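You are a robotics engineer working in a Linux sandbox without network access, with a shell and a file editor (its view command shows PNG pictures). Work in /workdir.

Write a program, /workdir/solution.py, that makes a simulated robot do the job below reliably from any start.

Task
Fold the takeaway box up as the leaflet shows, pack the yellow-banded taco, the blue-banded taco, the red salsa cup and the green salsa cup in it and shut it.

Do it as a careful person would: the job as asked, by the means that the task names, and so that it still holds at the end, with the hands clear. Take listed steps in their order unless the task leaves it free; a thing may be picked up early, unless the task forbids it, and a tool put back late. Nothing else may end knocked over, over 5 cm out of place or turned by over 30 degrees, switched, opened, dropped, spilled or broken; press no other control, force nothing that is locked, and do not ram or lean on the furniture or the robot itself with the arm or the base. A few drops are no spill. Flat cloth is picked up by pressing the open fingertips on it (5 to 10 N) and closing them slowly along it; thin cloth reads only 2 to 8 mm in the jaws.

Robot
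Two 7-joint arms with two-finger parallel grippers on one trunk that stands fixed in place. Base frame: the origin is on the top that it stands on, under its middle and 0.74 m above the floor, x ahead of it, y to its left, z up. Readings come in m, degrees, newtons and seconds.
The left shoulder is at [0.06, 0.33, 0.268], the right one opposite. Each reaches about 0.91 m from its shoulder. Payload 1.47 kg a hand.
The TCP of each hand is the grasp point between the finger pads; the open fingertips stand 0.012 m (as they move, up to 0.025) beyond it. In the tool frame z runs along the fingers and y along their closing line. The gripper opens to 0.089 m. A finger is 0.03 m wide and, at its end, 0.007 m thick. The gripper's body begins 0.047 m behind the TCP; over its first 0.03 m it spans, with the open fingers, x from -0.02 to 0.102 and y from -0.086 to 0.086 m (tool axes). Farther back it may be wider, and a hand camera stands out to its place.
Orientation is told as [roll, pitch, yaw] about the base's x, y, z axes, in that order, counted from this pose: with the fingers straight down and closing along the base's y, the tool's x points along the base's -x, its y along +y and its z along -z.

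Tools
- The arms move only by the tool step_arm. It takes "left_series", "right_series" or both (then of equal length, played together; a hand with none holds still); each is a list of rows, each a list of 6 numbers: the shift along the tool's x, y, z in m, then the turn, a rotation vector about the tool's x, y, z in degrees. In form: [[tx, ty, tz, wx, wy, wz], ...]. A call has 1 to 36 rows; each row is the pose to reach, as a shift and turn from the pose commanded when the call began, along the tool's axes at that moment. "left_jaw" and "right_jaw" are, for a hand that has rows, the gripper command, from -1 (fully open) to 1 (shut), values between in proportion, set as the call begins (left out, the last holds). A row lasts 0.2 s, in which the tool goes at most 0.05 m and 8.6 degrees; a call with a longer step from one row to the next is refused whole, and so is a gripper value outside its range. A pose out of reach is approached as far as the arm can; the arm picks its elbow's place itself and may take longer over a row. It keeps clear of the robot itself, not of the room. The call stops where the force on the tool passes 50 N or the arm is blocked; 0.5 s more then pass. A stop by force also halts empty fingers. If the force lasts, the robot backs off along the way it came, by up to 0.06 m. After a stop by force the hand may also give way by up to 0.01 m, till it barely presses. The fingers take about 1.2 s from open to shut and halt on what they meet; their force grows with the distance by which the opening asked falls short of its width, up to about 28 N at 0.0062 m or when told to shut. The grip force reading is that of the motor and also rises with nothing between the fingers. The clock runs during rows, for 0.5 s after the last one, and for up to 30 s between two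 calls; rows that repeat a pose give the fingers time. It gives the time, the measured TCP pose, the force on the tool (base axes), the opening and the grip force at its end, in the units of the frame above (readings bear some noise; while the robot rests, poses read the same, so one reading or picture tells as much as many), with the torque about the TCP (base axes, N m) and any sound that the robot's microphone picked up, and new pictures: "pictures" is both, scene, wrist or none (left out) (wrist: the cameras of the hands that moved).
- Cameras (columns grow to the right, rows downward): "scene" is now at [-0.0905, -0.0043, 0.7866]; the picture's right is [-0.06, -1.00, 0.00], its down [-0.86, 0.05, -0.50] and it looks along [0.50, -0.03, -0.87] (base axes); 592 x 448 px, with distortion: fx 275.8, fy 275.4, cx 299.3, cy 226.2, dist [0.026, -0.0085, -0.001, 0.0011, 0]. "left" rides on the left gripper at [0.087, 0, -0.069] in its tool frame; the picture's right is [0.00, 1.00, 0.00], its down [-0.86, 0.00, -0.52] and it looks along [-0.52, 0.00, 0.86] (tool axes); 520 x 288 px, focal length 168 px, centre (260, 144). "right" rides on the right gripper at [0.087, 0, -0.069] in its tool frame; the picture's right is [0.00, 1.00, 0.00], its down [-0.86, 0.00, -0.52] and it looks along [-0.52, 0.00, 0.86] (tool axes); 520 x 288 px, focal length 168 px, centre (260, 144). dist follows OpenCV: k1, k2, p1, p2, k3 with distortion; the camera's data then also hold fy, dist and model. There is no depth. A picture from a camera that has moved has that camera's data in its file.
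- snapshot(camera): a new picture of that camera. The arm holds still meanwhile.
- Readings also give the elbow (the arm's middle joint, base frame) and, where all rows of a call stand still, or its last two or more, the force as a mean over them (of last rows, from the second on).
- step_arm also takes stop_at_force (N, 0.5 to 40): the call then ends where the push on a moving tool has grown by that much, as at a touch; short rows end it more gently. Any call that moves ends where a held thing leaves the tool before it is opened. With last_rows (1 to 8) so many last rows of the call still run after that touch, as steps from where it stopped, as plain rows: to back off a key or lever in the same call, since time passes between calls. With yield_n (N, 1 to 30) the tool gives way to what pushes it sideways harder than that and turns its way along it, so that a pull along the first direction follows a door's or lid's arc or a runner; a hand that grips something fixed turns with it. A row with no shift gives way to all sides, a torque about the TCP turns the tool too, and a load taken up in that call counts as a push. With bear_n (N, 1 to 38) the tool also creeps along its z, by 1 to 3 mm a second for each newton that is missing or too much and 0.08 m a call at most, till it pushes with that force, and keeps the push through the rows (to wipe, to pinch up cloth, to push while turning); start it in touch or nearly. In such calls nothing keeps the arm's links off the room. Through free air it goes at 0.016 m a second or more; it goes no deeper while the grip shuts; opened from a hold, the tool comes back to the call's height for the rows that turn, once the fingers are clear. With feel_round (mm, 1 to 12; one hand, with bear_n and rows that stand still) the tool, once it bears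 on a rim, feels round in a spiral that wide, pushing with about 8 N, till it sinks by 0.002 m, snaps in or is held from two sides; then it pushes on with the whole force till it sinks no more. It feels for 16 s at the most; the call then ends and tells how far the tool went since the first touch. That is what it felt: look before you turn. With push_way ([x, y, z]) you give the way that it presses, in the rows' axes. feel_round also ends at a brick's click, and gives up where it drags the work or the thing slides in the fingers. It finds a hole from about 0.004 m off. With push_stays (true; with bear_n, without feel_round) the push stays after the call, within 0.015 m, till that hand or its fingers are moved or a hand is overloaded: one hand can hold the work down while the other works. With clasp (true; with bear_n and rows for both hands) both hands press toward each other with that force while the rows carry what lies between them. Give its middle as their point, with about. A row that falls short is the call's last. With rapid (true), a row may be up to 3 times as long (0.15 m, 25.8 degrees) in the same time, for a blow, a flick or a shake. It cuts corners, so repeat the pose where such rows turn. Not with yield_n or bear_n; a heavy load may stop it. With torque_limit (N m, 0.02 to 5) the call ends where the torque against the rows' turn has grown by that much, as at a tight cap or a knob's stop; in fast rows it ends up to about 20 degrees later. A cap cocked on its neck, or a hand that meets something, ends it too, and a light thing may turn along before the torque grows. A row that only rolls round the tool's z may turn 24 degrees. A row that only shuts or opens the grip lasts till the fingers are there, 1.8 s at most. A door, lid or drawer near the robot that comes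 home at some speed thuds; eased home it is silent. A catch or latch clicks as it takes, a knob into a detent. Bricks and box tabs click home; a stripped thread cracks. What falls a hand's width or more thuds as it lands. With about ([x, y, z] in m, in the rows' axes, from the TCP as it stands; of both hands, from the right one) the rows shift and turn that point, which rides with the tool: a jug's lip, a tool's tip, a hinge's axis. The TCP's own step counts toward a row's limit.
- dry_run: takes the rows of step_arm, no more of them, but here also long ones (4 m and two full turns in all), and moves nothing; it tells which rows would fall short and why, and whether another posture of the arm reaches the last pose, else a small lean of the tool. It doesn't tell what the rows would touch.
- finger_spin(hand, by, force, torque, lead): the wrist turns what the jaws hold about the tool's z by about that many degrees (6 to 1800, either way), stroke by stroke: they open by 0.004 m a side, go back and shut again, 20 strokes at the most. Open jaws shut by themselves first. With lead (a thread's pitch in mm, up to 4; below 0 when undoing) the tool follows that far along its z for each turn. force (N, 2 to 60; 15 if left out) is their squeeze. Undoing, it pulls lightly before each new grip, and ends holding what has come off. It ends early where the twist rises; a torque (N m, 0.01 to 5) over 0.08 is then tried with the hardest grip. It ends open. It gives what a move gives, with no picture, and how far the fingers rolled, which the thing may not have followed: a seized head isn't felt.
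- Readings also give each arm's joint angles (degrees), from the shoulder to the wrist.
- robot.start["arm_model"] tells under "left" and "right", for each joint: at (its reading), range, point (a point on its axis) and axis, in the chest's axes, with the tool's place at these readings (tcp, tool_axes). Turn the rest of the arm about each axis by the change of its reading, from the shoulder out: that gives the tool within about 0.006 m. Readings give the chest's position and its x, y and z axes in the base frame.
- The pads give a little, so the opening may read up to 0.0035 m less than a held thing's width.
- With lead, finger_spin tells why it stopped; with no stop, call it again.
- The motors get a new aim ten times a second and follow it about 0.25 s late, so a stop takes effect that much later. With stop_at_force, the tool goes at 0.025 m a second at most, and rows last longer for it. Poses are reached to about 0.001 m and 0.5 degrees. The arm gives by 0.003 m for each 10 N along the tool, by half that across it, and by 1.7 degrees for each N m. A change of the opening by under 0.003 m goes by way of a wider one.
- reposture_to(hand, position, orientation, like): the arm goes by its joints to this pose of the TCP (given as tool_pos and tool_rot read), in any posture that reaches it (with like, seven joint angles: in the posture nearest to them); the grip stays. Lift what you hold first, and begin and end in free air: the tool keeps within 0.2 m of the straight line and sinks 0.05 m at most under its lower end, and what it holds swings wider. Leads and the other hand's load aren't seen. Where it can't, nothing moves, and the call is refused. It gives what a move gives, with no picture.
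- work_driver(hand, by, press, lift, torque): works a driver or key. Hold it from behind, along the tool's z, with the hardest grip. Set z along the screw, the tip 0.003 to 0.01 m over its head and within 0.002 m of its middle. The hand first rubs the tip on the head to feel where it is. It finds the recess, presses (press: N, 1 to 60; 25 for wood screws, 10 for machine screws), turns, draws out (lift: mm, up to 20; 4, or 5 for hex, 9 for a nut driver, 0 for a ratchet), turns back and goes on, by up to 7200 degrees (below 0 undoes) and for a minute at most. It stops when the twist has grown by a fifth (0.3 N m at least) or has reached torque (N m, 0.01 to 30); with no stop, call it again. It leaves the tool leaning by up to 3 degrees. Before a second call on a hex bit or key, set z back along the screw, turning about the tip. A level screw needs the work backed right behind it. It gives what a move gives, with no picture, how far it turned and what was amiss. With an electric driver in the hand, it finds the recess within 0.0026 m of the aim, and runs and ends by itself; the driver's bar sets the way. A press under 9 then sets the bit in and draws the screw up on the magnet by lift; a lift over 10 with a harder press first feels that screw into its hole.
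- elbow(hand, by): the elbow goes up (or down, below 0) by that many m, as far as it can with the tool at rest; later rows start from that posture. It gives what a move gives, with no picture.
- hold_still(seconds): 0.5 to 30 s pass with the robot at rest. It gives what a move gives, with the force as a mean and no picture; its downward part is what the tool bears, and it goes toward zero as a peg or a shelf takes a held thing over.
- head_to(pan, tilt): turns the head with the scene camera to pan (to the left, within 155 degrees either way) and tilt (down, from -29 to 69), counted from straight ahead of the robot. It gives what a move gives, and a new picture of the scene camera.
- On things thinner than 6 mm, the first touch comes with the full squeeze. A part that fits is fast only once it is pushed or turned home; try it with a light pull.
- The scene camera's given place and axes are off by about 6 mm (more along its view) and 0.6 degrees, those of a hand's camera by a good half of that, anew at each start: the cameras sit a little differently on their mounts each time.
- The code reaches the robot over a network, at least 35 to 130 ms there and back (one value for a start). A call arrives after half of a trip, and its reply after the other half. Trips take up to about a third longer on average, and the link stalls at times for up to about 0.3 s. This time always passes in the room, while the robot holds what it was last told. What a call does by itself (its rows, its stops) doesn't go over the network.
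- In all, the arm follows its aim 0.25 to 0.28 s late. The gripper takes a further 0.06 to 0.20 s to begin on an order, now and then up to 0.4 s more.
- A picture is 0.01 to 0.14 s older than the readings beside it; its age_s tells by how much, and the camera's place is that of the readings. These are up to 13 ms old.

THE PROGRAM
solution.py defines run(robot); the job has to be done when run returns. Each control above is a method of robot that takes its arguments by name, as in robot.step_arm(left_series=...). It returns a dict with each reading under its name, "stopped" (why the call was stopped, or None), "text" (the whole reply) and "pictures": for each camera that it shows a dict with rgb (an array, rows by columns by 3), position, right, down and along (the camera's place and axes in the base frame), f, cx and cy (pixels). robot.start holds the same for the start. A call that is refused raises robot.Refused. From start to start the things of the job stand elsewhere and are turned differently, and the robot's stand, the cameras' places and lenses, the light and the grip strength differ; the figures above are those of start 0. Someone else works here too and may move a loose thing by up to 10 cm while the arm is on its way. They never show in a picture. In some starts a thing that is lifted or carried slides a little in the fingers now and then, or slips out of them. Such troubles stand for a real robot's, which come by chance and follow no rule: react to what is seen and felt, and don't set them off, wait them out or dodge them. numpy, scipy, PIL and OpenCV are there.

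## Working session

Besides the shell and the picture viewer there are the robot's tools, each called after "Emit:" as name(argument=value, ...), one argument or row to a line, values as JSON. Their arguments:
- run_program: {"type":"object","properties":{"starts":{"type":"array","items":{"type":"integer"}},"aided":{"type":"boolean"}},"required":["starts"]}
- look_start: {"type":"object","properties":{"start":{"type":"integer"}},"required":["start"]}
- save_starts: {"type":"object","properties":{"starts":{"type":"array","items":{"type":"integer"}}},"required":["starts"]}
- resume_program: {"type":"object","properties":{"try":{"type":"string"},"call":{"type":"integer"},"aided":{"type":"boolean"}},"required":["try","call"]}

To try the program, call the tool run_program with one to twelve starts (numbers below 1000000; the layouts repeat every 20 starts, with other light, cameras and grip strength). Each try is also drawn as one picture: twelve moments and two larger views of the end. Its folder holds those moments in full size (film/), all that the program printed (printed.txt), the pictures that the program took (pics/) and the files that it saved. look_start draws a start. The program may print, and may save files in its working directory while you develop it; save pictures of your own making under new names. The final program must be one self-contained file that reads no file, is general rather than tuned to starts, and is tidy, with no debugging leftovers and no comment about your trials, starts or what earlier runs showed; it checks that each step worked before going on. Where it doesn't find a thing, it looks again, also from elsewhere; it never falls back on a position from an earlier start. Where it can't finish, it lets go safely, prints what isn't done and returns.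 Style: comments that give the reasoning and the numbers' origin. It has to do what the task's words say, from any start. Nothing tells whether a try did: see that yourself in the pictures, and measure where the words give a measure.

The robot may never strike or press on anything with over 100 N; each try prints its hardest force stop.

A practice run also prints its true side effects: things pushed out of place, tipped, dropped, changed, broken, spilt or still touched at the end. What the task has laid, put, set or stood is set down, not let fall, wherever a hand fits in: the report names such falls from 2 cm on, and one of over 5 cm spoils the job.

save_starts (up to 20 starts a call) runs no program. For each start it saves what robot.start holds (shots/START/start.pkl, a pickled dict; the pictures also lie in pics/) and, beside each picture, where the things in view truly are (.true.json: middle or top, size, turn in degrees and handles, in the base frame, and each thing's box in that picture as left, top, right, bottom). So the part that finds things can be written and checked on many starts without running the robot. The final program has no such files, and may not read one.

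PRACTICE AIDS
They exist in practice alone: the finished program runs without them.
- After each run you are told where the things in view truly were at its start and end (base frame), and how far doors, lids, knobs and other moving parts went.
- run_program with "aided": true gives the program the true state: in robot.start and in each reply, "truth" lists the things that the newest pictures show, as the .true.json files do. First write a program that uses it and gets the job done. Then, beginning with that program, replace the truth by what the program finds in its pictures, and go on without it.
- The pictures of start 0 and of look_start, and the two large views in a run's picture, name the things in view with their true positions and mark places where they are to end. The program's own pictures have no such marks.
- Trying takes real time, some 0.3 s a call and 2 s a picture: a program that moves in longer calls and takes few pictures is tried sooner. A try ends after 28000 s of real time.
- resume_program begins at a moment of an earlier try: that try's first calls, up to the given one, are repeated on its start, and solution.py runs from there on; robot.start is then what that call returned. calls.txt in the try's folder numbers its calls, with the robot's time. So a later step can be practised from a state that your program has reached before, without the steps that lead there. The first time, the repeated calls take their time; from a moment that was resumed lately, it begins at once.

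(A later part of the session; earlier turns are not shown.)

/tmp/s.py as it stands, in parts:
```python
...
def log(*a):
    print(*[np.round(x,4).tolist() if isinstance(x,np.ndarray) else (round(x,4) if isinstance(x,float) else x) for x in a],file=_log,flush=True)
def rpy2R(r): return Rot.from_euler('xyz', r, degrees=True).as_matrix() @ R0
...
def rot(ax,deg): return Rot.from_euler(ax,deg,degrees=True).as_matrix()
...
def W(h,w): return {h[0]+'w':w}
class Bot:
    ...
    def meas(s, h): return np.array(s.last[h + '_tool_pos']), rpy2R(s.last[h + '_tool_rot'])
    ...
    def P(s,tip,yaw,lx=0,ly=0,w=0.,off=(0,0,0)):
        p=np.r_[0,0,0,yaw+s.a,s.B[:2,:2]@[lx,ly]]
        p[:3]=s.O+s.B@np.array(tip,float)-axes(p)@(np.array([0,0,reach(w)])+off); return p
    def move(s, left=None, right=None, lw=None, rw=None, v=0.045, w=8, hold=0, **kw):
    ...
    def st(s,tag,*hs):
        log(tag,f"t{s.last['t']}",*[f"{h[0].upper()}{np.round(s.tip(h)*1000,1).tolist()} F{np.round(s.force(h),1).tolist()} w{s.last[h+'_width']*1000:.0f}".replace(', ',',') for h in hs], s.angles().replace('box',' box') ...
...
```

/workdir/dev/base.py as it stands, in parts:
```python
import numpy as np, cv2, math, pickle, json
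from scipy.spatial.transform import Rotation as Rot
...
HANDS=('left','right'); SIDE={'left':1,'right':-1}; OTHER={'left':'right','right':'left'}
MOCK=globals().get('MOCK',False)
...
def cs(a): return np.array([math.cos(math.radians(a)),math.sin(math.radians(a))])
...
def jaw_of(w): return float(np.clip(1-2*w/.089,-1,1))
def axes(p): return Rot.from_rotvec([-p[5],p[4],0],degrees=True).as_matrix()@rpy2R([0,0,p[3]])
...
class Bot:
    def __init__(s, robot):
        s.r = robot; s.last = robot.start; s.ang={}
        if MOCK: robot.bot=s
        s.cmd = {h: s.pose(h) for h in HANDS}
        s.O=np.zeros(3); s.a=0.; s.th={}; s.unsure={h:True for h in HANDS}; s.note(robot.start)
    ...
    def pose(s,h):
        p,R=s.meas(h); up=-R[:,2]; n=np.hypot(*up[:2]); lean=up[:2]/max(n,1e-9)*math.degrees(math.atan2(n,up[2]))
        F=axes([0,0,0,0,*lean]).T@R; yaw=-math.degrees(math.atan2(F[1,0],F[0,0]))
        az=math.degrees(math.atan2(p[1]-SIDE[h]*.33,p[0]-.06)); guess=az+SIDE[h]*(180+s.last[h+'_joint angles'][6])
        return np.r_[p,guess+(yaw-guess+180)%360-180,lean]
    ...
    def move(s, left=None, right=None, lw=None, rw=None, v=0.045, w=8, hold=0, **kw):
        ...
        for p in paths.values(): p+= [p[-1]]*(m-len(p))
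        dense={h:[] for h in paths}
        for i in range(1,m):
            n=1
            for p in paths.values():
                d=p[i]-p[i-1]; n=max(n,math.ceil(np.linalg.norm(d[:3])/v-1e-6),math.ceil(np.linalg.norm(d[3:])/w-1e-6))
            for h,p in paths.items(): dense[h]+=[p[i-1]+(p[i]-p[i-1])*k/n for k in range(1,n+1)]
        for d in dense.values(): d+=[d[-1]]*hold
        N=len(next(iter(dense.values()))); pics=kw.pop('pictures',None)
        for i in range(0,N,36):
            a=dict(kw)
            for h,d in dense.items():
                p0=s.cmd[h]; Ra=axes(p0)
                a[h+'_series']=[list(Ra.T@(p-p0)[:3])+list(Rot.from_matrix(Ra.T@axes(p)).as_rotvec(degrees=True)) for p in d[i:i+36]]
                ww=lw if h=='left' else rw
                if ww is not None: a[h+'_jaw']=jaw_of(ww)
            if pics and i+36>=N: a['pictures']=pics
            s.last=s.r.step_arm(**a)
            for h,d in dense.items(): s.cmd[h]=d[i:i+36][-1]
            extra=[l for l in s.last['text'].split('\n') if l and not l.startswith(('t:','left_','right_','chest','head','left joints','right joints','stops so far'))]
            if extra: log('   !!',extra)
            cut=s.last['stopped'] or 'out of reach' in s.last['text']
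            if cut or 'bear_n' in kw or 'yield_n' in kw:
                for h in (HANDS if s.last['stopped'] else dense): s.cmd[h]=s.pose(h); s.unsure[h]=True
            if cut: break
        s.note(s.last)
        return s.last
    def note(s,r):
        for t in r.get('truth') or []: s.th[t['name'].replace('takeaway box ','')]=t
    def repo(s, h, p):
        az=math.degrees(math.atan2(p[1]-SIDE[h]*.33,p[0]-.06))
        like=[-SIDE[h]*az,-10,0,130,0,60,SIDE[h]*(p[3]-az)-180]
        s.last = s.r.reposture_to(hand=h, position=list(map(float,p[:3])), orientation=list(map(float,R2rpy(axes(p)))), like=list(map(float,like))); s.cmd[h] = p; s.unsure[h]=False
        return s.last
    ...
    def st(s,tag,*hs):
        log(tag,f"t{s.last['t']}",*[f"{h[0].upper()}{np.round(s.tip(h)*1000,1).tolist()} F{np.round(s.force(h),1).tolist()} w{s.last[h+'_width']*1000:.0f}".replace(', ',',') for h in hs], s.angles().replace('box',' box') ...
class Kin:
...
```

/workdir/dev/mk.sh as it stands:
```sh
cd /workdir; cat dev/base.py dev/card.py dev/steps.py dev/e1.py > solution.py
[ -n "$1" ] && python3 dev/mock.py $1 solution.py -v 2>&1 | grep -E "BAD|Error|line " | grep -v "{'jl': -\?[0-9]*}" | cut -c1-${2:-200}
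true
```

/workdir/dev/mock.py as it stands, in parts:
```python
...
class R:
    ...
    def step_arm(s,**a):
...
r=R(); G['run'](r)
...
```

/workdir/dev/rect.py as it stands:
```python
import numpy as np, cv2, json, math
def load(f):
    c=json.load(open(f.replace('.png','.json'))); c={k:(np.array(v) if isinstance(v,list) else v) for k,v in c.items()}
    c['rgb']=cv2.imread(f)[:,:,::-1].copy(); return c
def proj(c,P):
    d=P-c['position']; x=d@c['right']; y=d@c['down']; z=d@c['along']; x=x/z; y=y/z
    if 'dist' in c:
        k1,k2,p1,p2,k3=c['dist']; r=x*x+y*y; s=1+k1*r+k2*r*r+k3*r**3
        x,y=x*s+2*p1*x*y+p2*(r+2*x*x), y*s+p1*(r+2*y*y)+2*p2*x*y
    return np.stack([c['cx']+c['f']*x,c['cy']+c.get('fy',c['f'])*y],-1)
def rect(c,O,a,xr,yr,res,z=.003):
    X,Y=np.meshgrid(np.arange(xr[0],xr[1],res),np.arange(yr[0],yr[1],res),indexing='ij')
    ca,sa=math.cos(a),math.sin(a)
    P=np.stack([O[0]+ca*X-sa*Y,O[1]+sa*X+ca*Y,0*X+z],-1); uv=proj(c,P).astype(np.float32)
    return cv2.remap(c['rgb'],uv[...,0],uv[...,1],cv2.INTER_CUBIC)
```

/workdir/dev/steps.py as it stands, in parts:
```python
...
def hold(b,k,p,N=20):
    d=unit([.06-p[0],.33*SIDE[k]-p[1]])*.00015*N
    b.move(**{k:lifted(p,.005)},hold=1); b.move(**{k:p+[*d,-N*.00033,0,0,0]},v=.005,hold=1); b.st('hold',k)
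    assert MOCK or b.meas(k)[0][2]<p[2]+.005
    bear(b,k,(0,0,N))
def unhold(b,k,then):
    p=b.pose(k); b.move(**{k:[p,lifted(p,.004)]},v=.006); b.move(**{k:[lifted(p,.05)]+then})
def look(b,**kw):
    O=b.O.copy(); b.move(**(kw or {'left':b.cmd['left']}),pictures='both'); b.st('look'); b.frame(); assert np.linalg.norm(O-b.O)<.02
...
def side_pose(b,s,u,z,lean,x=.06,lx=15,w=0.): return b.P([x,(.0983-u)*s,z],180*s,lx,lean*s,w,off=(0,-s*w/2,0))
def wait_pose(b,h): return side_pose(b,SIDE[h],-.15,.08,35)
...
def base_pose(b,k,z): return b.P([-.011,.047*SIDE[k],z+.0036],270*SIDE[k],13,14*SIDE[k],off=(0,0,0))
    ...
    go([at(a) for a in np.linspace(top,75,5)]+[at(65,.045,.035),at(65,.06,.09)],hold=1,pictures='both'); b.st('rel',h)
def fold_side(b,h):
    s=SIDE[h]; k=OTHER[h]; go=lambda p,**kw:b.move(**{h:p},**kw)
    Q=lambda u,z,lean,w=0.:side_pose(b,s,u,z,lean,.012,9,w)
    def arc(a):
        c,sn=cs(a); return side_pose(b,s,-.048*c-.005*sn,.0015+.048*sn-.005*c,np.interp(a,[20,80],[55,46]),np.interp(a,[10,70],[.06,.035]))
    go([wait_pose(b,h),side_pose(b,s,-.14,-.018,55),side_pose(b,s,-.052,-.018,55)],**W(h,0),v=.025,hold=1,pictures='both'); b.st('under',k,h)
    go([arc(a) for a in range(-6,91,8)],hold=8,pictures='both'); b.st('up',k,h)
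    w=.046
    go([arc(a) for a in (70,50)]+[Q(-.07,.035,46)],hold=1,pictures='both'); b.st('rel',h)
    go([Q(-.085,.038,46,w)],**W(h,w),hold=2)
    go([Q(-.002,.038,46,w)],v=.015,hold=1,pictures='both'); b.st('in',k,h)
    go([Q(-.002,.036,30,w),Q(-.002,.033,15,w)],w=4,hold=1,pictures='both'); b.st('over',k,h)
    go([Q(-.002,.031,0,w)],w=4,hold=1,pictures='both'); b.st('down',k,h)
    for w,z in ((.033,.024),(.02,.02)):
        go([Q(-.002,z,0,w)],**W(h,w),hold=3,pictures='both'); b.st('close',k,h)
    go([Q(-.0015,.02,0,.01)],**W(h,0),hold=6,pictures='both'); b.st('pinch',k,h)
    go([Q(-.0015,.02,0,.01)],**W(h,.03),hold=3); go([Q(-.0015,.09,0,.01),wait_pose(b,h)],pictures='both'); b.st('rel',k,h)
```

View /tmp/m.png

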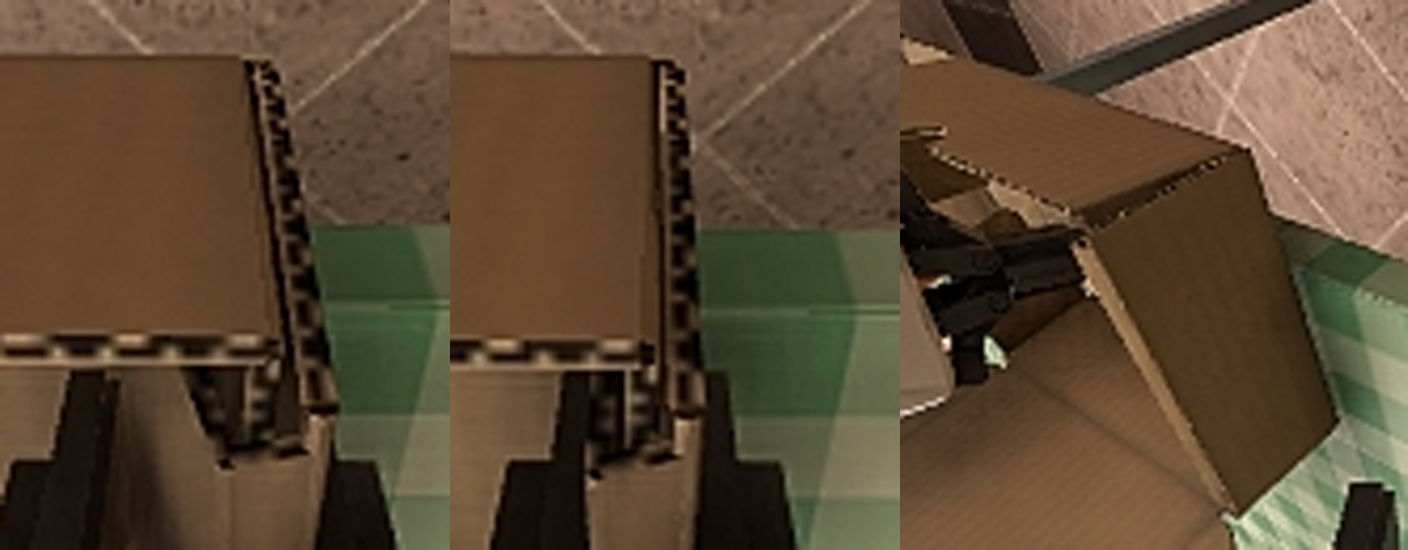

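```bash
cd /workdir; cat > dev/e1.py <<'E'
def run(robot):
    try: run2(robot)
    except AssertionError:
        import traceback; log(traceback.format_exc()[-300:])
def run2(robot):
    b=Bot(robot); b.O=np.array([.386,-.001,0]); b.a=0
    h='right'; s=-1; go=lambda p,**kw:b.move(**{h:p},**kw)
    T=lambda z,x=0:b.P([x,.0935*s,z],180*s,9,0)
    go([T(.12),T(.075)],**W(h,0),hold=3,pictures='both'); b.st('above',h)
    for z in (.063,.061,.059,.057,.055,.053):
        go(T(z),hold=2,pictures='both'); b.st('press',h)
    log(b.last['text'])
    go([T(.09),wait_pose(b,h)],pictures='both'); b.st('rel',h)
E
sh dev/mk.sh; tail -1 runs/046_start9/calls.txt
```

```text
119 279.0 s step_arm
```

Emit:
resume_program(
  try="046_start9",
  call=119,
  aided=true,
)

```text
start 9: the program ran to its end; ended at 291 s after 8 calls; force stops 0; side effects: order box is still touched; picture: runs/047_start9/film.png
truly, at the start (base frame, m): takeaway box middle [0.252, 0.03, 0.002], turned 53.0 degrees; yellow-banded taco middle [0.269, -0.341, 0.014], turned 116.0 degrees; takeaway box inside top [0.248, 0.032, 0.003], turned 53.0 degrees; blue-banded taco middle [0.076, -0.187, 0.014], turned 151.0 degrees; red salsa cup middle [0.239, 0.415, 0.015], turned 137.0 degrees; green salsa cup middle [0.327, 0.348, 0.015], turned 154.0 degrees; takeaway box front wall middle [0.326, -0.026, 0.002], turned to 0.0 degrees (shut 90.0, open 0.0); takeaway box right front ear middle [0.399, 0.074, 0.002], turned to -0.0 degrees (shut 90.0, open 0.0); takeaway box right inner wall middle [0.367, 0.183, 0.002], turned to 0.0 degrees (shut 90.0, open 0.0); takeaway box left front ear middle [0.251, -0.124, 0.002], turned to -0.0 degrees (shut 90.0, open 0.0); takeaway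 box right wall top middle [0.348, 0.158, 0.002], turned to 0.0 degrees (shut 90.0, open 0.0); takeaway box right outer wall middle [0.328, 0.132, 0.002], turned to 0.0 degrees (shut 90.0, open 0.0); takeaway box right back ear middle [0.252, 0.184, 0.002], turned to 0.0 degrees (shut 90.0, open 0.0); takeaway box right lid wing middle [0.168, 0.228, 0.002], turned to 0.0 degrees (shut 90.0, open 0.0); takeaway box left outer wall middle [0.175, -0.072, 0.002], turned to 0.0 degrees (shut 90.0, open 0.0); takeaway box left wall top middle [0.156, -0.098, 0.002], turned to 0.0 degrees (shut 90.0, open 0.0)
truly, at the end (base frame, m): takeaway box middle [0.386, -0.002, 0.002], turned 90.0 degrees; yellow-banded taco middle [0.269, -0.341, 0.014], turned 116.0 degrees; blue-banded taco middle [0.076, -0.187, 0.014], turned 151.0 degrees; red salsa cup middle [0.239, 0.415, 0.015], turned 137.0 degrees; green salsa cup middle [0.327, 0.348, 0.015], turned 154.0 degrees; takeaway box right back ear middle [0.348, 0.099, 0.032], turned to 78.1 degrees (shut 90.0, open 0.0); takeaway box right front ear middle [0.426, 0.099, 0.032], turned to 77.0 degrees (shut 90.0, open 0.0); takeaway box back wall middle [0.319, -0.001, 0.031], turned to 84.3 degrees (shut 90.0, open 0.0); takeaway box right outer wall middle [0.387, 0.126, 0.002], turned to 0.0 degrees (shut 90.0, open 0.0); takeaway box front wall middle [0.453, -0.002, 0.03], turned to 84.3 degrees (shut 90.0, open 0.0); takeaway box right wall top middle [0.387, 0.157, 0.004], turned to 49.7 degrees (shut 90.0, open 0.0); takeaway box lid middle [0.311, -0.001, 0.121], turned to 0.5 degrees (shut 90.0, open 0.0); takeaway box right lid wing middle [0.311, 0.107, 0.123], turned to 0.0 degrees (shut 90.0, open 0.0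); takeaway box right inner wall middle [0.387, 0.177, 0.029], turned to 1.2 degrees (shut 90.0, open 0.0); takeaway box left inner wall middle [0.385, -0.093, 0.032], turned to 96.3 degrees (shut 90.0, open 0.0); takeaway box left back ear middle [0.347, -0.097, 0.032], turned to 89.5 degrees (shut 90.0, open 0.0)
truly, parts that move: takeaway box front wall turns from 90 (shut) to 0 (open) degrees: 0 at the start, 0 to 84.3 on the way, 84.3 at the end; takeaway box right front ear turns from 90 (shut) to 0 (open) degrees: -0 at the start, -0 to 77.2 on the way, 77 at the end; takeaway box right inner wall turns from 90 (shut) to 0 (open) degrees: 0 at the start, 0 to 1.2 on the way, 1.2 at the end; takeaway box left front ear turns from 90 (shut) to 0 (open) degrees: -0 at the start, -0 to 93.7 on the way, 90.9 at the end; takeaway box right wall top turns from 90 (shut) to 0 (open) degrees: 0 at the start, 0 to 49.8 on the way, 49.7 at the end; takeaway box right outer wall turns from 90 (shut) to 0 (open) degrees: 0 at the start, 0 to 0.1 on the way, 0 at the end; takeaway box right back ear turns from 90 (shut) to 0 (open) degrees: 0 at the start, 0 to 78.2 on the way, 78.1 at the end; takeaway box right lid wing turns from 90 (shut) to 0 (open) degrees: 0 at the start, 0 to 0 on the way, 0 at the end
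```

```bash
cd /workdir; cat $(ls -d runs/* | tail -1)/log.txt | cut -c1-230
```

```text
above t281.4 R[3.0,-94.1,75.4] F[0.5,0.1,-0.5] w0 BW=84 BE-=90 FE-=90 IW-=106 LW-=1 OW-=90 WT-=72 BE+=78 FE+=77 box=[(0.386,-0.001,0.002,90.0,0)]
press t282.6 R[1.8,-93.7,64.5] F[-1.1,-0.2,2.3] w0 BW=84 BE-=90 FE-=90 IW-=105 LW-=1 OW-=90 WT-=74 BE+=78 FE+=77 box=[(0.386,-0.001,0.002,90.0,0)]
press t283.8 R[1.9,-93.5,64.0] F[-1.5,1.0,6.6] w0 BW=84 BE-=90 FE-=90 IW-=101 LW-=1 OW-=90 WT-=78 BE+=78 FE+=77 box=[(0.386,-0.001,0.002,90.0,0)]
   !! ['heard: click, click']
press t285.0 R[1.8,-93.3,63.6] F[-0.3,-0.2,8.8] w0 BW=84 BE-=90 FE-=90 IW-=99 LW-=1 OW-=90 WT-=81 BE+=78 FE+=77 box=[(0.386,-0.001,0.002,90.0,0)]
press t286.2 R[2.0,-92.9,63.4] F[-1.6,-1.2,13.4] w0 BW=84 BE-=90 FE-=90 IW-=99 LW-=1 OW-=90 WT-=81 BE+=78 FE+=77 box=[(0.386,-0.001,0.002,90.0,0)]
press t287.4 R[2.2,-92.4,63.4] F[-2.2,-1.0,17.9] w0 BW=84 BE-=91 FE-=91 IW-=98 LW-=1 OW-=90 WT-=81 BE+=78 FE+=77 box=[(0.386,-0.001,0.002,90.0,0)]
press t288.7 R[3.1,-92.1,63.2] F[-2.8,-2.8,22.0] w0 BW=84 BE-=91 FE-=91 IW-=96 LW-=1 OW-=90 WT-=83 BE+=78 FE+=77 box=[(0.386,-0.001,0.002,90.0,1)]
t: 288.7
left_tool_pos: [0.375, 0.0519, 0.0304]
left_tool_rot: [-13.1, -14.1, -87.6]
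left_force: [-0.4, -0.1, 3.7]
left_mean force: [0.0, 0.36, 3.36]
left_ft_torque: [0.07, 0.04, 0.01]
left_width: 0.0
left_grasp_force: 22.3
left_joint angles: [131.7, -86.3, -94.5, 131.3, -75.2, 71.9, 170.5]
left_elbow: [0.2955, 0.5128, 0.2829]
right_tool_pos: [0.3926, -0.093, 0.0872]
right_tool_rot: [0.2, -8.2, -179.9]
right_force: [-2.7, -3.1, 21.8]
right_mean force: [-2.82, -2.85, 22.01]
right_ft_torque: [-0.1, -0.18, -0.06]
right_width: 0.0
right_grasp_force: 22.2
right_joint angles: [133.3, -51.3, -93.2, 130.0, -51.4, 66.7, 71.6]
right_elbow: [0.2565, -0.465, 0.4493]
right joints allow a turn about the tool's z of: [130.0, -260.0]
chest position: [0.0, 0.0, 0.2682]
chest axes: [[1.0, 0.0, 0.0003], [0.0, 1.0, -0.0001], [-0.0003, 0.0001, 1.0]]
head pan, tilt: [0.9, 62.6]
rel t290.5 R[60.6,-249.7,79.9] F[0.2,0.2,-0.5] w0 BW=84 FW=84 BE-=90 IW-=96 BE+=78 FE+=77 IW+=1 WT+=50 box=[(0.386,-0.002,0.002,90.0,0)]
```

```bash
cd /workdir; python3 - <<'E'
s=open('dev/base.py').read()
old=s[s.index("        N=len(next(iter(dense.values())))"):s.index("        s.note(s.last)\n        return s.last\n    def note")]
new='''        N=len(next(iter(dense.values()))); pics=kw.pop('pictures',None); laden=kw.pop('laden',False)
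        for i in range(0,N,36):
            a=dict(kw); before=dict(s.cmd)
            for h,d in dense.items():
                p0=s.cmd[h]; Ra=axes(p0)
                a[h+'_series']=[list(Ra.T@(p-p0)[:3])+list(Rot.from_matrix(Ra.T@axes(p)).as_rotvec(degrees=True)) for p in d[i:i+36]]
                ww=lw if h=='left' else rw
                if ww is not None: a[h+'_jaw']=jaw_of(ww)
            if pics and i+36>=N: a['pictures']=pics
            s.last=s.r.step_arm(**a); s.clicks+=s.last['text'].count('click')
            for h,d in dense.items(): s.cmd[h]=d[i:i+36][-1]
            extra=[l for l in s.last['text'].split('\\n') if l and not l.startswith(('t:','left_','right_','chest','head','left joints','right joints','stops so far'))]
            if extra: log('   !!',extra)
            cut=s.last['stopped'] or 'out of reach' in s.last['text']
            if cut or 'bear_n' in kw or 'yield_n' in kw:
                for h in (HANDS if s.last['stopped'] else dense): s.cmd[h]=s.pose(h); s.unsure[h]=True
            if cut and not laden and 'left the tool' in str(s.last['stopped']):
                row=i+int(re.search(r'row (\\d+)',s.last['text']).group(1))-1
                for h in HANDS: s.unsure[h]=False
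                return s.move(**{h:dense[h][min(row,N-1):] if h in dense else [before[h]] for h in HANDS},lw=lw,rw=rw,pictures=pics,**kw)
            if cut: break
'''
s=s.replace(old,new).replace("import numpy as np, cv2, math, pickle, json","import numpy as np, cv2, math, pickle, json, re").replace("s.ang={}\n","s.ang={}; s.clicks=0\n")
s=s.replace("""w{s.last[h+'_width']*1000:.0f}".replace""","""w{s.last[h+'_width']*1000:.0f} e{s.last.get(h+'_elbow',[0,0,0])[2]*100:.0f}".replace""")
open('dev/base.py','w').write(s)
s=open('dev/steps.py').read()
old=s[s.index("def fold_side"):]
new='''def fold_side(b,h):
    s=SIDE[h]; k=OTHER[h]; go=lambda p,**kw:b.move(**{h:p},**kw)
    Q=lambda u,z,lean,w=0.:side_pose(b,s,u,z,lean,.008,9,w)
    def arc(a):
        c,sn=cs(a); return side_pose(b,s,-.048*c-.005*sn,.0015+.048*sn-.005*c,np.interp(a,[20,80],[55,46]),.058)
    go([wait_pose(b,h),side_pose(b,s,-.14,-.018,55,.058),side_pose(b,s,-.052,-.018,55,.058)],**W(h,0),v=.025,hold=1)
    go([arc(a) for a in range(-6,91,8)],hold=8,pictures='both'); b.st('up',k,h)
    w=.046
    go([arc(a) for a in (70,50)]+[Q(-.07,.035,46)],hold=1,pictures='both'); b.st('rel',h)
    go([Q(-.085,.038,46,w)],**W(h,w),hold=2)
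    go([Q(-.002,.038,46,w)],v=.015,hold=1)
    go([Q(-.002,.036,30,w),Q(-.002,.033,15,w),Q(-.002,.031,0,w)],w=4,hold=1,pictures='both'); b.st('down',k,h)
    for w,z in ((.033,.024),(.02,.02)): go([Q(-.002,z,0,w)],**W(h,w),hold=3)
    go([Q(-.0015,.02,0,.01)],**W(h,0),hold=6,pictures='both'); b.st('pinch',k,h)
    go([Q(-.0015,.02,0,.01)],**W(h,.03),hold=3); go([Q(-.0015,.085,0,.01)])
    T=lambda z:b.P([-.003,.0935*s,z],180*s,9,0)
    go(T(.072),**W(h,0),hold=3); go(T(.056),v=.003,hold=2,pictures='both'); b.st('press',k,h)
    go([T(.09),wait_pose(b,h)],pictures='both'); b.st('rel',k,h); log('clicks',b.clicks)
def take_base(b,k):
    h=OTHER[k]
    b.move(**{k:[b.P([.03,.17*SIDE[k],.16],270*SIDE[k],13,14*SIDE[k]),base_pose(b,k,.11)+[.02,0,0,0,0,0],base_pose(b,k,.03)]},**W(k,0)); hold(b,k,base_pose(b,k,.003))
def leave_base(b,k,then): unhold(b,k,[base_pose(b,k,.11)+[.02,0,0,0,0,0]]+then)
def relocate(b,h,xc,yc):
    s=SIDE[h]; go=lambda p,**kw:b.move(**{h:p},**kw)
    G=lambda z:b.P([.0,.095*s,z],180*s,9,0)
    go(G(.10),**W(h,.04)); go(G(.035),hold=1); go(G(.035),**W(h,0),hold=5); b.st('pinch',h)
    O0=b.O.copy(); a0=b.a; path=[]
    for f in np.linspace(0,1,5)[1:]:
        b.O=O0+(np.array([xc,yc,0])-O0)*f; b.a=a0*(1-f); path.append(G(.035))
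    go(path,v=.015,hold=1)
    go(G(.035),**W(h,.04),hold=3); go(G(.12),pictures='both'); b.st('up',h)
'''
s=s.replace(old,new)
open('dev/steps.py','w').write(s)
E
cat > dev/e1.py <<'E'
def run(robot):
    try: run2(robot)
    except AssertionError:
        import traceback; log(traceback.format_exc()[-300:])
def run2(robot):
    b=Bot(robot); b.O=np.array([.385,-.001,0]); b.a=-.2
    if MOCK: b.repo('left',base_pose(b,'left',.003)); b.repo('right',b.P([0,-.14,.09],-270))
    b.ang={'front':82,'back':81,'fear+':78,'fear-':78,'bear+':78,'bear-':78,'top+':49,'top-':49}
    fold_side(b,'right')
    b.ang.update({'outer-':90,'top-':90,'inner-':90,'fear-':90,'bear-':90,'front':84,'back':84})
    leave_base(b,'left',[b.P([.05,.2,.15],200),wait_pose(b,'left')]); take_base(b,'right'); look(b)
    fold_side(b,'left')
    b.ang.update({'outer+':90,'top+':90,'inner+':90,'fear+':90,'bear+':90})
    leave_base(b,'right',[b.P([.05,-.2,.15],-200)]); look(b)
    relocate(b,'left',.33,0)
    for w in (.05,.089): b.move(left=b.P([.0,.22,.15],180),lw=w,hold=5,pictures='wrist')
E
sh dev/mk.sh 9 130 | grep -v "{'body:lfront': 1}"
```

```text
3 t=11 fold_side:283 BAD {'body:lfront': 1, 'body:rinner-': 3} ('r', [0.448, -0.171, -0.005], [11, 35, -13, 124, 68, 71, -55])
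4 t=16 fold_side:284 BAD {'body:lfront': 1, 'body:rinner-': 2} ('r', [0.448, -0.122, 0.066], [20, 20, -13, 128, 62, 63, -37])
5 t=18 fold_side:286 BAD {'body:lfront': 1, 'body:rinner-': 4} ('r', [0.396, -0.187, 0.052], [17, 12, -17, 143, 63, 58, -50])
7 t=21 fold_side:288 BAD {'body:lfront': 1, 'body:rinner-': 7} ('r', [0.397, -0.102, 0.07], [25, 9, -10, 142, 70, 53, -42])
10 t=27 fold_side:290 BAD {'body:lfront': 1, 'body:rfear-': 7} ('r', [0.397, -0.091, 0.045], [44, 13, -10, 134, 11, 42, 25])
17 t=38 unhold:208 BAD {'body:llid': 1} ('l', [0.38, 0.052, 0.034], [29, 15, 5, 135, 30, 37, 99])
18 t=42 unhold:208 BAD {'body:llid': 1} ('l', [0.452, 0.261, 0.099], [13, 13, -21, 127, 40, 69, -32])
20 t=47 hold:204 BAD {'body:rinner-': 5} ('r', [0.379, -0.054, 0.035], [45, 15, -11, 135, 36, 39, 95])
21 t=49 hold:204 BAD {'body:rinner-': 2} ('r', [0.377, -0.056, 0.023], [45, 16, -10, 135, 37, 37, 93])
22 t=49 look:210 BAD {'body:rinner-': 2} ('l', [0.452, 0.261, 0.099], [13, 13, -21, 127, 40, 69, -32])
23 t=52 fold_side:283 BAD {'body:linner+': 3, 'body:rinner-': 2} ('l', [0.449, 0.169, -0.005], [8, 35, -10, 124, 66, 70, -54])
24 t=57 fold_side:284 BAD {'body:linner+': 1, 'body:rinner-': 2} ('l', [0.449, 0.119, 0.066], [18, 20, -10, 128, 61, 63, -37])
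25 t=59 fold_side:286 BAD {'body:linner+': 4, 'body:rinner-': 2} ('l', [0.397, 0.185, 0.052], [14, 12, -13, 143, 62, 58, -50])
26 t=60 fold_side:287 BAD {'body:rinner-': 2} ('l', [0.398, 0.183, 0.07], [14, 8, -14, 143, 60, 59, -46])
27 t=62 fold_side:288 BAD {'body:linner+': 7, 'body:rinner-': 2} ('l', [0.398, 0.1, 0.07], [21, 10, -7, 142, 70, 52, -42])
28 t=65 fold_side:289 BAD {'body:rinner-': 2} ('l', [0.397, 0.076, 0.054], [42, 13, -7, 132, 10, 43, 27])
29 t=66 fold_side:290 BAD {'body:rinner-': 2} ('l', [0.397, 0.083, 0.048], [41, 13, -7, 132, 10, 42, 26])
30 t=68 fold_side:290 BAD {'body:lfear+': 7, 'body:rinner-': 2} ('l', [0.397, 0.089, 0.045], [41, 13, -7, 133, 10, 42, 26])
31 t=70 fold_side:291 BAD {'body:rinner-': 2} ('l', [0.397, 0.094, 0.045], [41, 13, -7, 134, 10, 41, 25])
32 t=71 fold_side:292 BAD {'body:rinner-': 2} ('l', [0.397, 0.094, 0.045], [41, 13, -7, 134, 10, 41, 25])
33 t=72 fold_side:292 BAD {'body:rinner-': 2} ('l', [0.397, 0.094, 0.11], [41, 4, -8, 132, 7, 52, 28])
34 t=74 fold_side:294 BAD {'body:rinner-': 2} ('l', [0.386, 0.092, 0.096], [42, 5, -8, 134, 7, 49, 28])
35 t=76 fold_side:294 BAD {'body:rinner-': 2} ('l', [0.386, 0.092, 0.08], [42, 7, -8, 135, 8, 46, 28])
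36 t=78 fold_side:295 BAD {'body:rinner-': 2} ('l', [0.452, 0.261, 0.099], [18, 14, -26, 127, 41, 69, -33])
37 t=79 unhold:208 BAD {'body:rinner-': 2, 'body:rtop-': 2} ('r', [0.377, -0.056, 0.027], [45, 16, -10, 135, 37, 38, 94])
```

Emit:
resume_program(
  try="045_start9",
  call=107,
  aided=true,
)

```text
start 9: the program ran to its end; ended at 348 s after 45 calls; force stops 0; side effects: none; picture: runs/048_start9/film.png
truly, at the start (base frame, m): takeaway box middle [0.252, 0.03, 0.002], turned 53.0 degrees; yellow-banded taco middle [0.269, -0.341, 0.014], turned 116.0 degrees; takeaway box inside top [0.248, 0.032, 0.003], turned 53.0 degrees; blue-banded taco middle [0.076, -0.187, 0.014], turned 151.0 degrees; red salsa cup middle [0.239, 0.415, 0.015], turned 137.0 degrees; green salsa cup middle [0.327, 0.348, 0.015], turned 154.0 degrees; takeaway box front wall middle [0.326, -0.026, 0.002], turned to 0.0 degrees (shut 90.0, open 0.0); takeaway box right front ear middle [0.399, 0.074, 0.002], turned to -0.0 degrees (shut 90.0, open 0.0); takeaway box right inner wall middle [0.367, 0.183, 0.002], turned to 0.0 degrees (shut 90.0, open 0.0); takeaway box left front ear middle [0.251, -0.124, 0.002], turned to -0.0 degrees (shut 90.0, open 0.0); takeaway box right wall top middle [0.348, 0.158, 0.002], turned to 0.0 degrees (shut 90.0, open 0.0); takeaway box right outer wall middle [0.328, 0.132, 0.002], turned to 0.0 degrees (shut 90.0, open 0.0); takeaway box right back ear middle [0.252, 0.184, 0.002], turned to 0.0 degrees (shut 90.0, open 0.0); takeaway box right lid wing middle [0.168, 0.228, 0.002], turned to 0.0 degrees (shut 90.0, open 0.0); takeaway box left outer wall middle [0.175, -0.072, 0.002], turned to 0.0 degrees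 (shut 90.0, open 0.0); takeaway box left wall top middle [0.156, -0.098, 0.002], turned to 0.0 degrees (shut 90.0, open 0.0)
truly, at the end (base frame, m): takeaway box middle [0.33, -0.001, 0.002], turned 90.0 degrees; yellow-banded taco middle [0.269, -0.341, 0.014], turned 116.0 degrees; takeaway box inside top [0.326, -0.001, 0.003], turned 90.0 degrees; blue-banded taco middle [0.076, -0.187, 0.014], turned 151.0 degrees; red salsa cup middle [0.239, 0.415, 0.015], turned 137.0 degrees; green salsa cup middle [0.327, 0.348, 0.015], turned 154.0 degrees; takeaway box right lid wing middle [0.256, 0.108, 0.123], turned to 0.0 degrees (shut 90.0, open 0.0); takeaway box right wall top middle [0.33, 0.095, 0.06], turned to 85.7 degrees (shut 90.0, open 0.0); takeaway box left wall top middle [0.33, -0.096, 0.06], turned to 80.1 degrees (shut 90.0, open 0.0); takeaway box right outer wall middle [0.33, 0.098, 0.031], turned to 89.5 degrees (shut 90.0, open 0.0); takeaway box left front ear middle [0.368, -0.096, 0.032], turned to 89.5 degrees (shut 90.0, open 0.0); takeaway box right inner wall middle [0.33, 0.091, 0.032], turned to 93.5 degrees (shut 90.0, open 0.0); takeaway box right front ear middle [0.368, 0.094, 0.032], turned to 89.5 degrees (shut 90.0, open 0.0); takeaway box right back ear middle [0.292, 0.094, 0.032], turned to 89.5 degrees (shut 90.0, open 0.0); takeaway box left outer wall middle [0.33, -0.099, 0.031], turned to 89.6 degrees (shut 90.0, open 0.0); takeaway box left lid wing middle [0.256, -0.109, 0.123], turned to 1.2 degrees (shut 90.0, open 0.0)
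truly, parts that move: takeaway box front wall turns from 90 (shut) to 0 (open) degrees: 0 at the start, 0 to 84.8 on the way, 84.8 at the end; takeaway box right front ear turns from 90 (shut) to 0 (open) degrees: -0 at the start, -0 to 90.1 on the way, 89.5 at the end; takeaway box right inner wall turns from 90 (shut) to 0 (open) degrees: 0 at the start, 0 to 109.2 on the way, 93.5 at the end; takeaway box left front ear turns from 90 (shut) to 0 (open) degrees: -0 at the start, -0 to 93 on the way, 89.5 at the end; takeaway box right wall top turns from 90 (shut) to 0 (open) degrees: 0 at the start, 0 to 91.1 on the way, 85.7 at the end; takeaway box right outer wall turns from 90 (shut) to 0 (open) degrees: 0 at the start, 0 to 90.4 on the way, 89.5 at the end; takeaway box right back ear turns from 90 (shut) to 0 (open) degrees: 0 at the start, 0 to 90.1 on the way, 89.5 at the end; takeaway box right lid wing turns from 90 (shut) to 0 (open) degrees: 0 at the start, 0 to 0 on the way, 0 at the end
```

```bash
cd /workdir; cat $(ls -d runs/* | tail -1)/log.txt | cut -c1-230
```

```text
up t260.0 L[-15.4,46.8,6.4] F[-0.1,0.5,19.1] w0 e28 R[59.5,-105.8,49.0] F[0.6,-1.9,-0.4] w0 e28 BW=79 FW=81 BE-=89 FE-=89 IW-=1 OW-=87 WT-=48 BE+=78 FE+=77 WT+=50 box=[(0.386,-0.001,0.002,90.0,0)]
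rel t261.8 R[7.5,-169.1,34.4] F[0.1,0.0,-0.4] w0 e28 BW=79 FW=81 BE-=77 FE-=78 IW-=1 OW-=44 WT-=48 BE+=78 FE+=77 WT+=50 box=[(0.386,-0.001,0.002,90.0,0)]
down t268.2 L[-15.4,46.8,6.4] F[0.2,0.5,20.4] w0 e28 R[9.7,-78.6,33.3] F[-0.1,-1.4,7.2] w48 e43 BW=80 FW=82 BE-=93 FE-=91 IW-=77 OW-=90 WT-=60 BE+=78 FE+=77 box=[(0.386,-0.001,0.002,90.0,0)]
pinch t273.6 L[-15.5,46.7,6.4] F[-0.1,0.1,19.1] w0 e28 R[8.9,-95.0,19.6] F[-0.7,2.2,0.3] w9 e43 BW=83 FW=83 BE-=90 FE-=90 IW-=110 OW-=90 WT-=70 BE+=78 FE+=77 box=[(0.386,-0.001,0.002,90.0,0)]
   !! ['heard: click, click']
press t279.9 L[-15.5,46.7,6.4] F[-0.2,0.5,18.9] w0 e28 R[-1.8,-92.7,63.0] F[-6.7,-3.0,18.3] w0 e44 BW=84 BE-=90 FE-=90 IW-=100 LW-=1 OW-=90 WT-=79 BE+=78 FE+=77 box=[(0.386,-0.001,0.002,90.0,0)]
rel t282.5 L[-15.5,46.7,6.4] F[0.6,-2.7,17.7] w0 e28 R[59.4,-249.0,78.7] F[0.3,0.0,1.5] w0 e32 BW=84 FW=84 BE-=90 IW-=100 L=1 BE+=78 FE+=77 IW+=1 WT+=50 box=[(0.386,-0.001,0.002,90.0,0)]
clicks 2
hold t294.4 R[-8.8,-47.6,6.7] F[-2.0,0.1,19.3] w0 e49 
bear0 t294.4 R[-8.8,-47.6,6.7] F[-2.0,0.1,19.3] w0 e49 
look t295.2 BW=84 FW=84 BE-=90 FE-=90 IW-=100 LW-=1 OW-=90 WT-=80 L=1 IW+=1 WT+=50 box=[(0.384,0.0,0.002,90.0,1)]
frame [0.384, 0.0, 0.0] -0.0
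up t302.8 R[-7.2,-49.0,6.7] F[-1.6,0.5,18.0] w0 e49 L[59.5,103.6,48.1] F[0.7,1.6,0.5] w0 e26 BW=84 FW=84 FE-=90 IW-=99 OW-=90 WT-=80 BE+=90 FE+=90 IW+=1 OW+=90 WT+=49 box=[(0.385,0.0,0.002,90.0,0)]
rel t304.4 L[9.0,167.7,33.7] F[-0.9,0.0,0.3] w0 e27 BW=84 FW=84 FE-=90 IW-=99 OW-=90 WT-=80 BE+=81 FE+=81 IW+=1 OW+=45 WT+=49 box=[(0.385,0.0,0.002,90.0,0)]
down t310.8 R[-6.9,-49.0,6.5] F[-0.6,0.6,16.7] w0 e49 L[9.0,77.7,30.3] F[0.8,-1.0,2.7] w46 e41 BE-=90 FE-=90 IW-=99 OW-=90 WT-=80 BE+=90 FE+=90 IW+=40 OW+=90 WT+=91 box=[(0.385,0.0,0.002,90.0,0)]
pinch t316.1 R[-7.0,-48.5,6.5] F[-0.8,2.0,16.6] w0 e49 L[8.0,95.3,19.8] F[-0.4,-1.1,4.6] w9 e41 BE-=90 FE-=90 IW-=99 OW-=90 WT-=80 BE+=90 FE+=90 IW+=109 OW+=90 WT+=71 box=[(0.385,0.0,0.002,90.0,0)]
   !! ['heard: click, click']
press t323.5 R[-6.8,-48.8,6.4] F[-0.3,1.5,16.7] w0 e49 L[-2.1,93.2,62.8] F[-4.5,2.3,19.4] w0 e43 BE-=90 FE-=90 IW-=99 OW-=90 WT-=80 BE+=90 FE+=90 IW+=92 OW+=90 WT+=87 box=[(0.385,0.0,0.002,90.0,0)]
rel t326.1 R[-6.9,-48.7,6.4] F[-0.1,-0.2,16.2] w0 e49 L[61.2,247.6,79.8] F[-0.5,0.6,-1.0] w0 e31 BW=85 FW=85 BE-=90 FE-=90 IW-=99 LW-=1 OW-=90 WT-=80 L=1 IW+=92 WT+=87 box=[(0.385,0.0,0.002,90.0,0)]
clicks 4
look t333.2 BE-=90 FE-=90 IW-=99 LW-=1 OW-=90 WT-=80 BE+=90 FE+=90 IW+=92 OW+=90 WT+=87 box=[(0.386,0.0,0.002,90.0,0)]
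frame [0.386, 0.0, 0.0] -0.2908
pinch t338.6 L[-0.5,94.8,33.1] F[0.1,-0.1,-0.1] w10 e42 
up t343.1 L[0.6,96.3,118.8] F[0.6,0.4,-0.1] w39 e44 BW=85 FW=85 L=1 BE+=90 FE+=90 IW+=94 OW+=90 WT+=86 box=[(0.33,-0.001,0.002,90.0,0)]
```

```bash
cd /workdir; tail -1 runs/048_start9/calls.txt; ls runs/048_start9/pics/*_left.png | tail -2; python3 - <<'E'
import sys,glob; sys.path.insert(0,'dev')
from rect import *
fs=sorted(glob.glob('runs/048_start9/pics/*_left.png'))[-2:]
out=[]
for f in fs:
    c=load(f)
    cam=dict(c,position=np.array([.087,0,-.069]),right=np.array([0,1.,0]),down=np.array([-.857,0,-.515]),along=np.array([-.515,0,.857]))
    for x in (.012,):
        Z,Y=np.meshgrid(np.arange(-.06,.035,.0002),np.arange(-.01,.1,.0002),indexing='ij')
        uv=proj(cam,np.stack([0*Y+x,Y,Z],-1)).astype(np.float32)
        im=cv2.remap(c['rgb'],uv[...,0],uv[...,1],cv2.INTER_CUBIC)[:,:,::-1].copy(); im=(255*(im/255.)**.6).astype(np.uint8)
        for k in range(0,550,50): cv2.line(im,(k,0),(k,474),(0,255,255),1); cv2.putText(im,str(k//5-10),(k+2,470),0,.4,(0,0,255))
        for k in range(0,475,50): cv2.line(im,(0,k),(549,k),(0,255,255),1); cv2.putText(im,str(k//5-60),(0,k+12),0,.4,(0,0,255))
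        out.append(im)
top=np.hstack(out); bot=np.hstack([cv2.imread(f) for f in fs]); bot=cv2.resize(bot,(top.shape[1],int(bot.shape[0]*top.shape[1]/bot.shape[1])))
cv2.imwrite('/tmp/m.png',np.vstack([top,bot]))
E
python3 - <<'E'
import json,glob,numpy as np
for s in range(20):
    th={}
    for f in glob.glob(f'/workdir/shots/{s}/pics/*.true.json'):
        for t in json.load(open(f))['things']: th[t['name']]=t
    o=[]
    for n in ('takeaway box','yellow-banded taco','blue-banded taco','red salsa cup','green salsa cup'):
        t=th.get(n); o.append(f"{n[0]}({t['centre'][0]*1000:.0f},{t['centre'][1]*1000:.0f}"+(f",{t['yaw']:.0f})" if 'cup' not in n else ')') if t else n[0]+'?')
    print(s,*o)
E
```

```text
152 347.9 s step_arm
runs/048_start9/pics/186_left.png
runs/048_start9/pics/187_left.png
0 t(277,38,80) y(93,-197,5) b(212,-279,111) r(233,344) g(306,318)
1 t(256,61,109) y(146,-191,112) b(301,-331,68) r? g(336,418)
2 t(255,-86,79) y(343,-319,-39) b(219,-377,-79) r(98,193) g(190,233)
3 t(226,87,87) y(222,-231,-47) b(277,-345,19) r(364,384) g?
4 t(273,63,92) y(268,-254,-49) b(151,-193,-50) r(314,408) g?
5 t(250,51,86) y(77,-144,110) b(208,-247,-72) r(276,365) g(314,476)
6 t(182,-67,120) y(230,-381,-167) b(112,-494,-22) r(284,193) g(200,218)
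7 t(276,55,64) y(79,-192,58) b(269,-307,-139) r(346,324) g(202,375)
8 t(259,98,115) y(43,-164,147) b(303,-311,-159) r(329,368) g?
9 t(252,30,53) y(269,-341,116) b(76,-187,151) r(239,415) g(327,348)
10 t(244,46,65) y(276,-335,-30) b(53,-225,156) r(191,285) g(244,399)
11 t(169,-104,73) y(245,-364,169) b(57,-479,-73) r(130,202) g(203,212)
12 t(235,66,106) y(319,-336,-53) b(158,-267,101) r(341,288) g(270,352)
13 t(248,20,87) y(280,-264,170) b(95,-182,42) r(234,329) g(302,304)
14 t(243,103,77) y(276,-258,-8) b(108,-184,-12) r(276,387) g(381,282)
15 t(200,-49,82) y(205,-375,-159) b(168,-497,57) r(25,221) g(247,258)
16 t(250,114,85) y(79,-167,-168) b(235,-320,-82) r(338,374) g?
17 t(251,46,106) y(274,-207,-153) b(325,-338,-36) r(304,354) g(215,402)
18 t(251,105,89) y(309,-213,-87) b(225,-248,106) r(261,390) g(165,451)
19 t(209,-59,123) y(221,-340,117) b(318,-328,-92) r(244,240) g(213,369)
```

View /tmp/m.png

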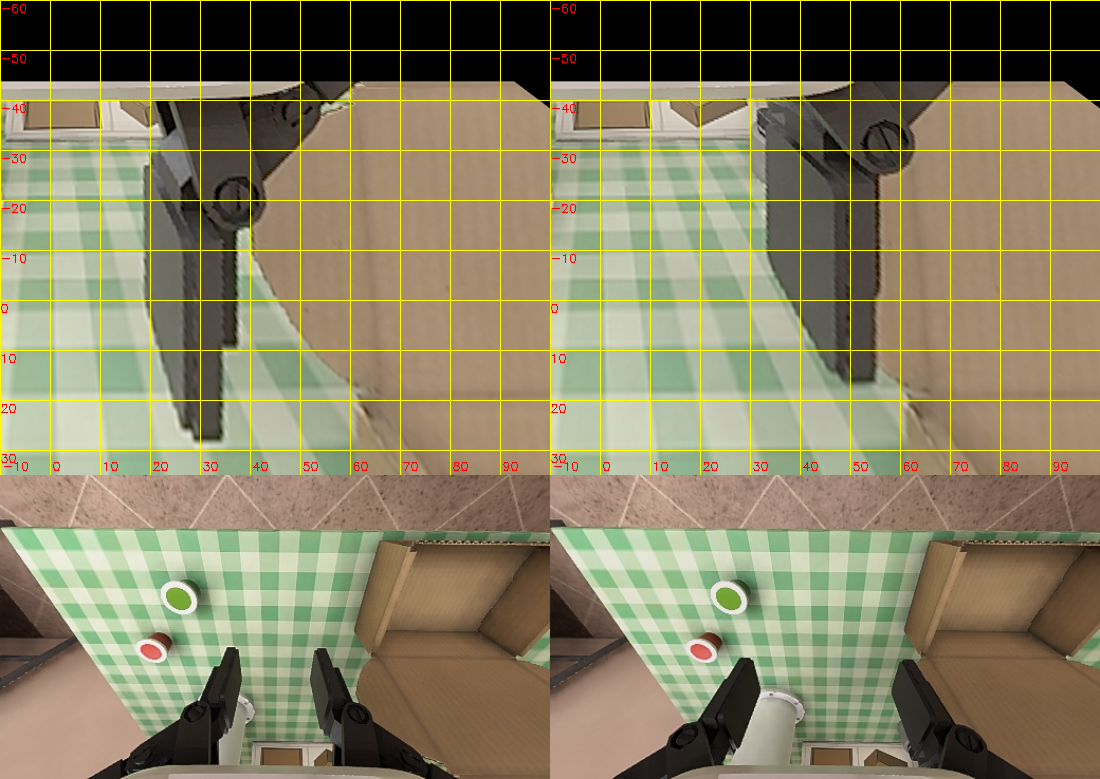

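```bash
cd /workdir; cat > dev/e1.py <<'E'
def run(robot):
    b=Bot(robot); b.O=np.array([.33,0,0]); b.a=0
    b.repo('right',np.array([.28,-.22,.2,-150,0,0])); b.repo('left',np.array([.3,.25,.2,150,0,0]))
    items={10:(53,-225,156),8:(43,-164,147),9:(76,-187,151),5:(77,-144,110),7:(79,-192,58),0:(93,-197,5),11:(57,-479,-73)}
    first=True
    for n,(x,y,a) in items.items():
        for h in ('right','left')[:1+(y>-400)]:
            for flip in (0,180):
                for beta in (0,20):
                    cam=a+flip; R=rpy2R([0,0,180+cam]); R=R@rot('y',-beta)
                    p=np.array([x,y,10])/1000-R[:,2]*.023
                    p0,R1=b.meas(h); rows=[]
                    for q in (p+[0,0,.12],p): rows.append(list(R1.T@(q-p0))+list(Rot.from_matrix(R1.T@R).as_rotvec(degrees=True)))
                    r=robot.dry_run(**{h+'_series':rows})
                    if first: log(list(r.keys()),R[:,0],R[:,2]); first=False
                    log(n,h[0],round(cam%360),beta,r['text'].replace('\n',' | '))
E
sh dev/mk.sh
```

```text
(no output)
```

Emit:
resume_program(
  try="048_start9",
  call=152,
  aided=true,
)

```text
start 9: the program ran to its end; ended at 356 s after 54 calls; force stops 0; side effects: none; picture: runs/049_start9/film.png
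truly, at the start (base frame, m): takeaway box middle [0.252, 0.03, 0.002], turned 53.0 degrees; yellow-banded taco middle [0.269, -0.341, 0.014], turned 116.0 degrees; takeaway box inside top [0.248, 0.032, 0.003], turned 53.0 degrees; blue-banded taco middle [0.076, -0.187, 0.014], turned 151.0 degrees; red salsa cup middle [0.239, 0.415, 0.015], turned 137.0 degrees; green salsa cup middle [0.327, 0.348, 0.015], turned 154.0 degrees; takeaway box front wall middle [0.326, -0.026, 0.002], turned to 0.0 degrees (shut 90.0, open 0.0); takeaway box right front ear middle [0.399, 0.074, 0.002], turned to -0.0 degrees (shut 90.0, open 0.0); takeaway box right inner wall middle [0.367, 0.183, 0.002], turned to 0.0 degrees (shut 90.0, open 0.0); takeaway box left front ear middle [0.251, -0.124, 0.002], turned to -0.0 degrees (shut 90.0, open 0.0); takeaway box right wall top middle [0.348, 0.158, 0.002], turned to 0.0 degrees (shut 90.0, open 0.0); takeaway box right outer wall middle [0.328, 0.132, 0.002], turned to 0.0 degrees (shut 90.0, open 0.0); takeaway box right back ear middle [0.252, 0.184, 0.002], turned to 0.0 degrees (shut 90.0, open 0.0); takeaway box right lid wing middle [0.168, 0.228, 0.002], turned to 0.0 degrees (shut 90.0, open 0.0); takeaway box left outer wall middle [0.175, -0.072, 0.002], turned to 0.0 degrees (shut 90.0, open 0.0); takeaway box left wall top middle [0.156, -0.098, 0.002], turned to 0.0 degrees (shut 90.0, open 0.0)
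truly, at the end (base frame, m): takeaway box middle [0.33, -0.001, 0.002], turned 90.0 degrees; yellow-banded taco middle [0.269, -0.341, 0.014], turned 116.0 degrees; takeaway box inside top [0.326, -0.001, 0.003], turned 90.0 degrees; blue-banded taco middle [0.076, -0.187, 0.014], turned 151.0 degrees; red salsa cup middle [0.239, 0.415, 0.015], turned 137.0 degrees; green salsa cup middle [0.327, 0.348, 0.015], turned 154.0 degrees; takeaway box left lid wing middle [0.256, -0.109, 0.123], turned to 1.2 degrees (shut 90.0, open 0.0); takeaway box right lid wing middle [0.256, 0.108, 0.123], turned to 0.0 degrees (shut 90.0, open 0.0); takeaway box left wall top middle [0.33, -0.096, 0.06], turned to 80.1 degrees (shut 90.0, open 0.0); takeaway box left back ear middle [0.292, -0.096, 0.032], turned to 89.5 degrees (shut 90.0, open 0.0); takeaway box right wall top middle [0.33, 0.095, 0.06], turned to 85.7 degrees (shut 90.0, open 0.0); takeaway box left outer wall middle [0.33, -0.099, 0.031], turned to 89.6 degrees (shut 90.0, open 0.0); takeaway box left inner wall middle [0.33, -0.092, 0.032], turned to 99.1 degrees (shut 90.0, open 0.0); takeaway box tuck flap middle [0.249, -0.001, 0.209], turned to 0.0 degrees (shut 90.0, open 0.0); takeaway box right outer wall middle [0.33, 0.098, 0.031], turned to 89.5 degrees (shut 90.0, open 0.0); takeaway box lid middle [0.256, -0.001, 0.122], turned to 0.6 degrees (shut 90.0, open 0.0)
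truly, parts that move: takeaway box front wall turns from 90 (shut) to 0 (open) degrees: 0 at the start, 0 to 84.8 on the way, 84.8 at the end; takeaway box right front ear turns from 90 (shut) to 0 (open) degrees: -0 at the start, -0 to 90.1 on the way, 89.5 at the end; takeaway box right inner wall turns from 90 (shut) to 0 (open) degrees: 0 at the start, 0 to 109.2 on the way, 93.5 at the end; takeaway box left front ear turns from 90 (shut) to 0 (open) degrees: -0 at the start, -0 to 93 on the way, 89.5 at the end; takeaway box right wall top turns from 90 (shut) to 0 (open) degrees: 0 at the start, 0 to 91.1 on the way, 85.7 at the end; takeaway box right outer wall turns from 90 (shut) to 0 (open) degrees: 0 at the start, 0 to 90.4 on the way, 89.5 at the end; takeaway box right back ear turns from 90 (shut) to 0 (open) degrees: 0 at the start, 0 to 90.1 on the way, 89.5 at the end; takeaway box right lid wing turns from 90 (shut) to 0 (open) degrees: 0 at the start, 0 to 0 on the way, 0 at the end
```

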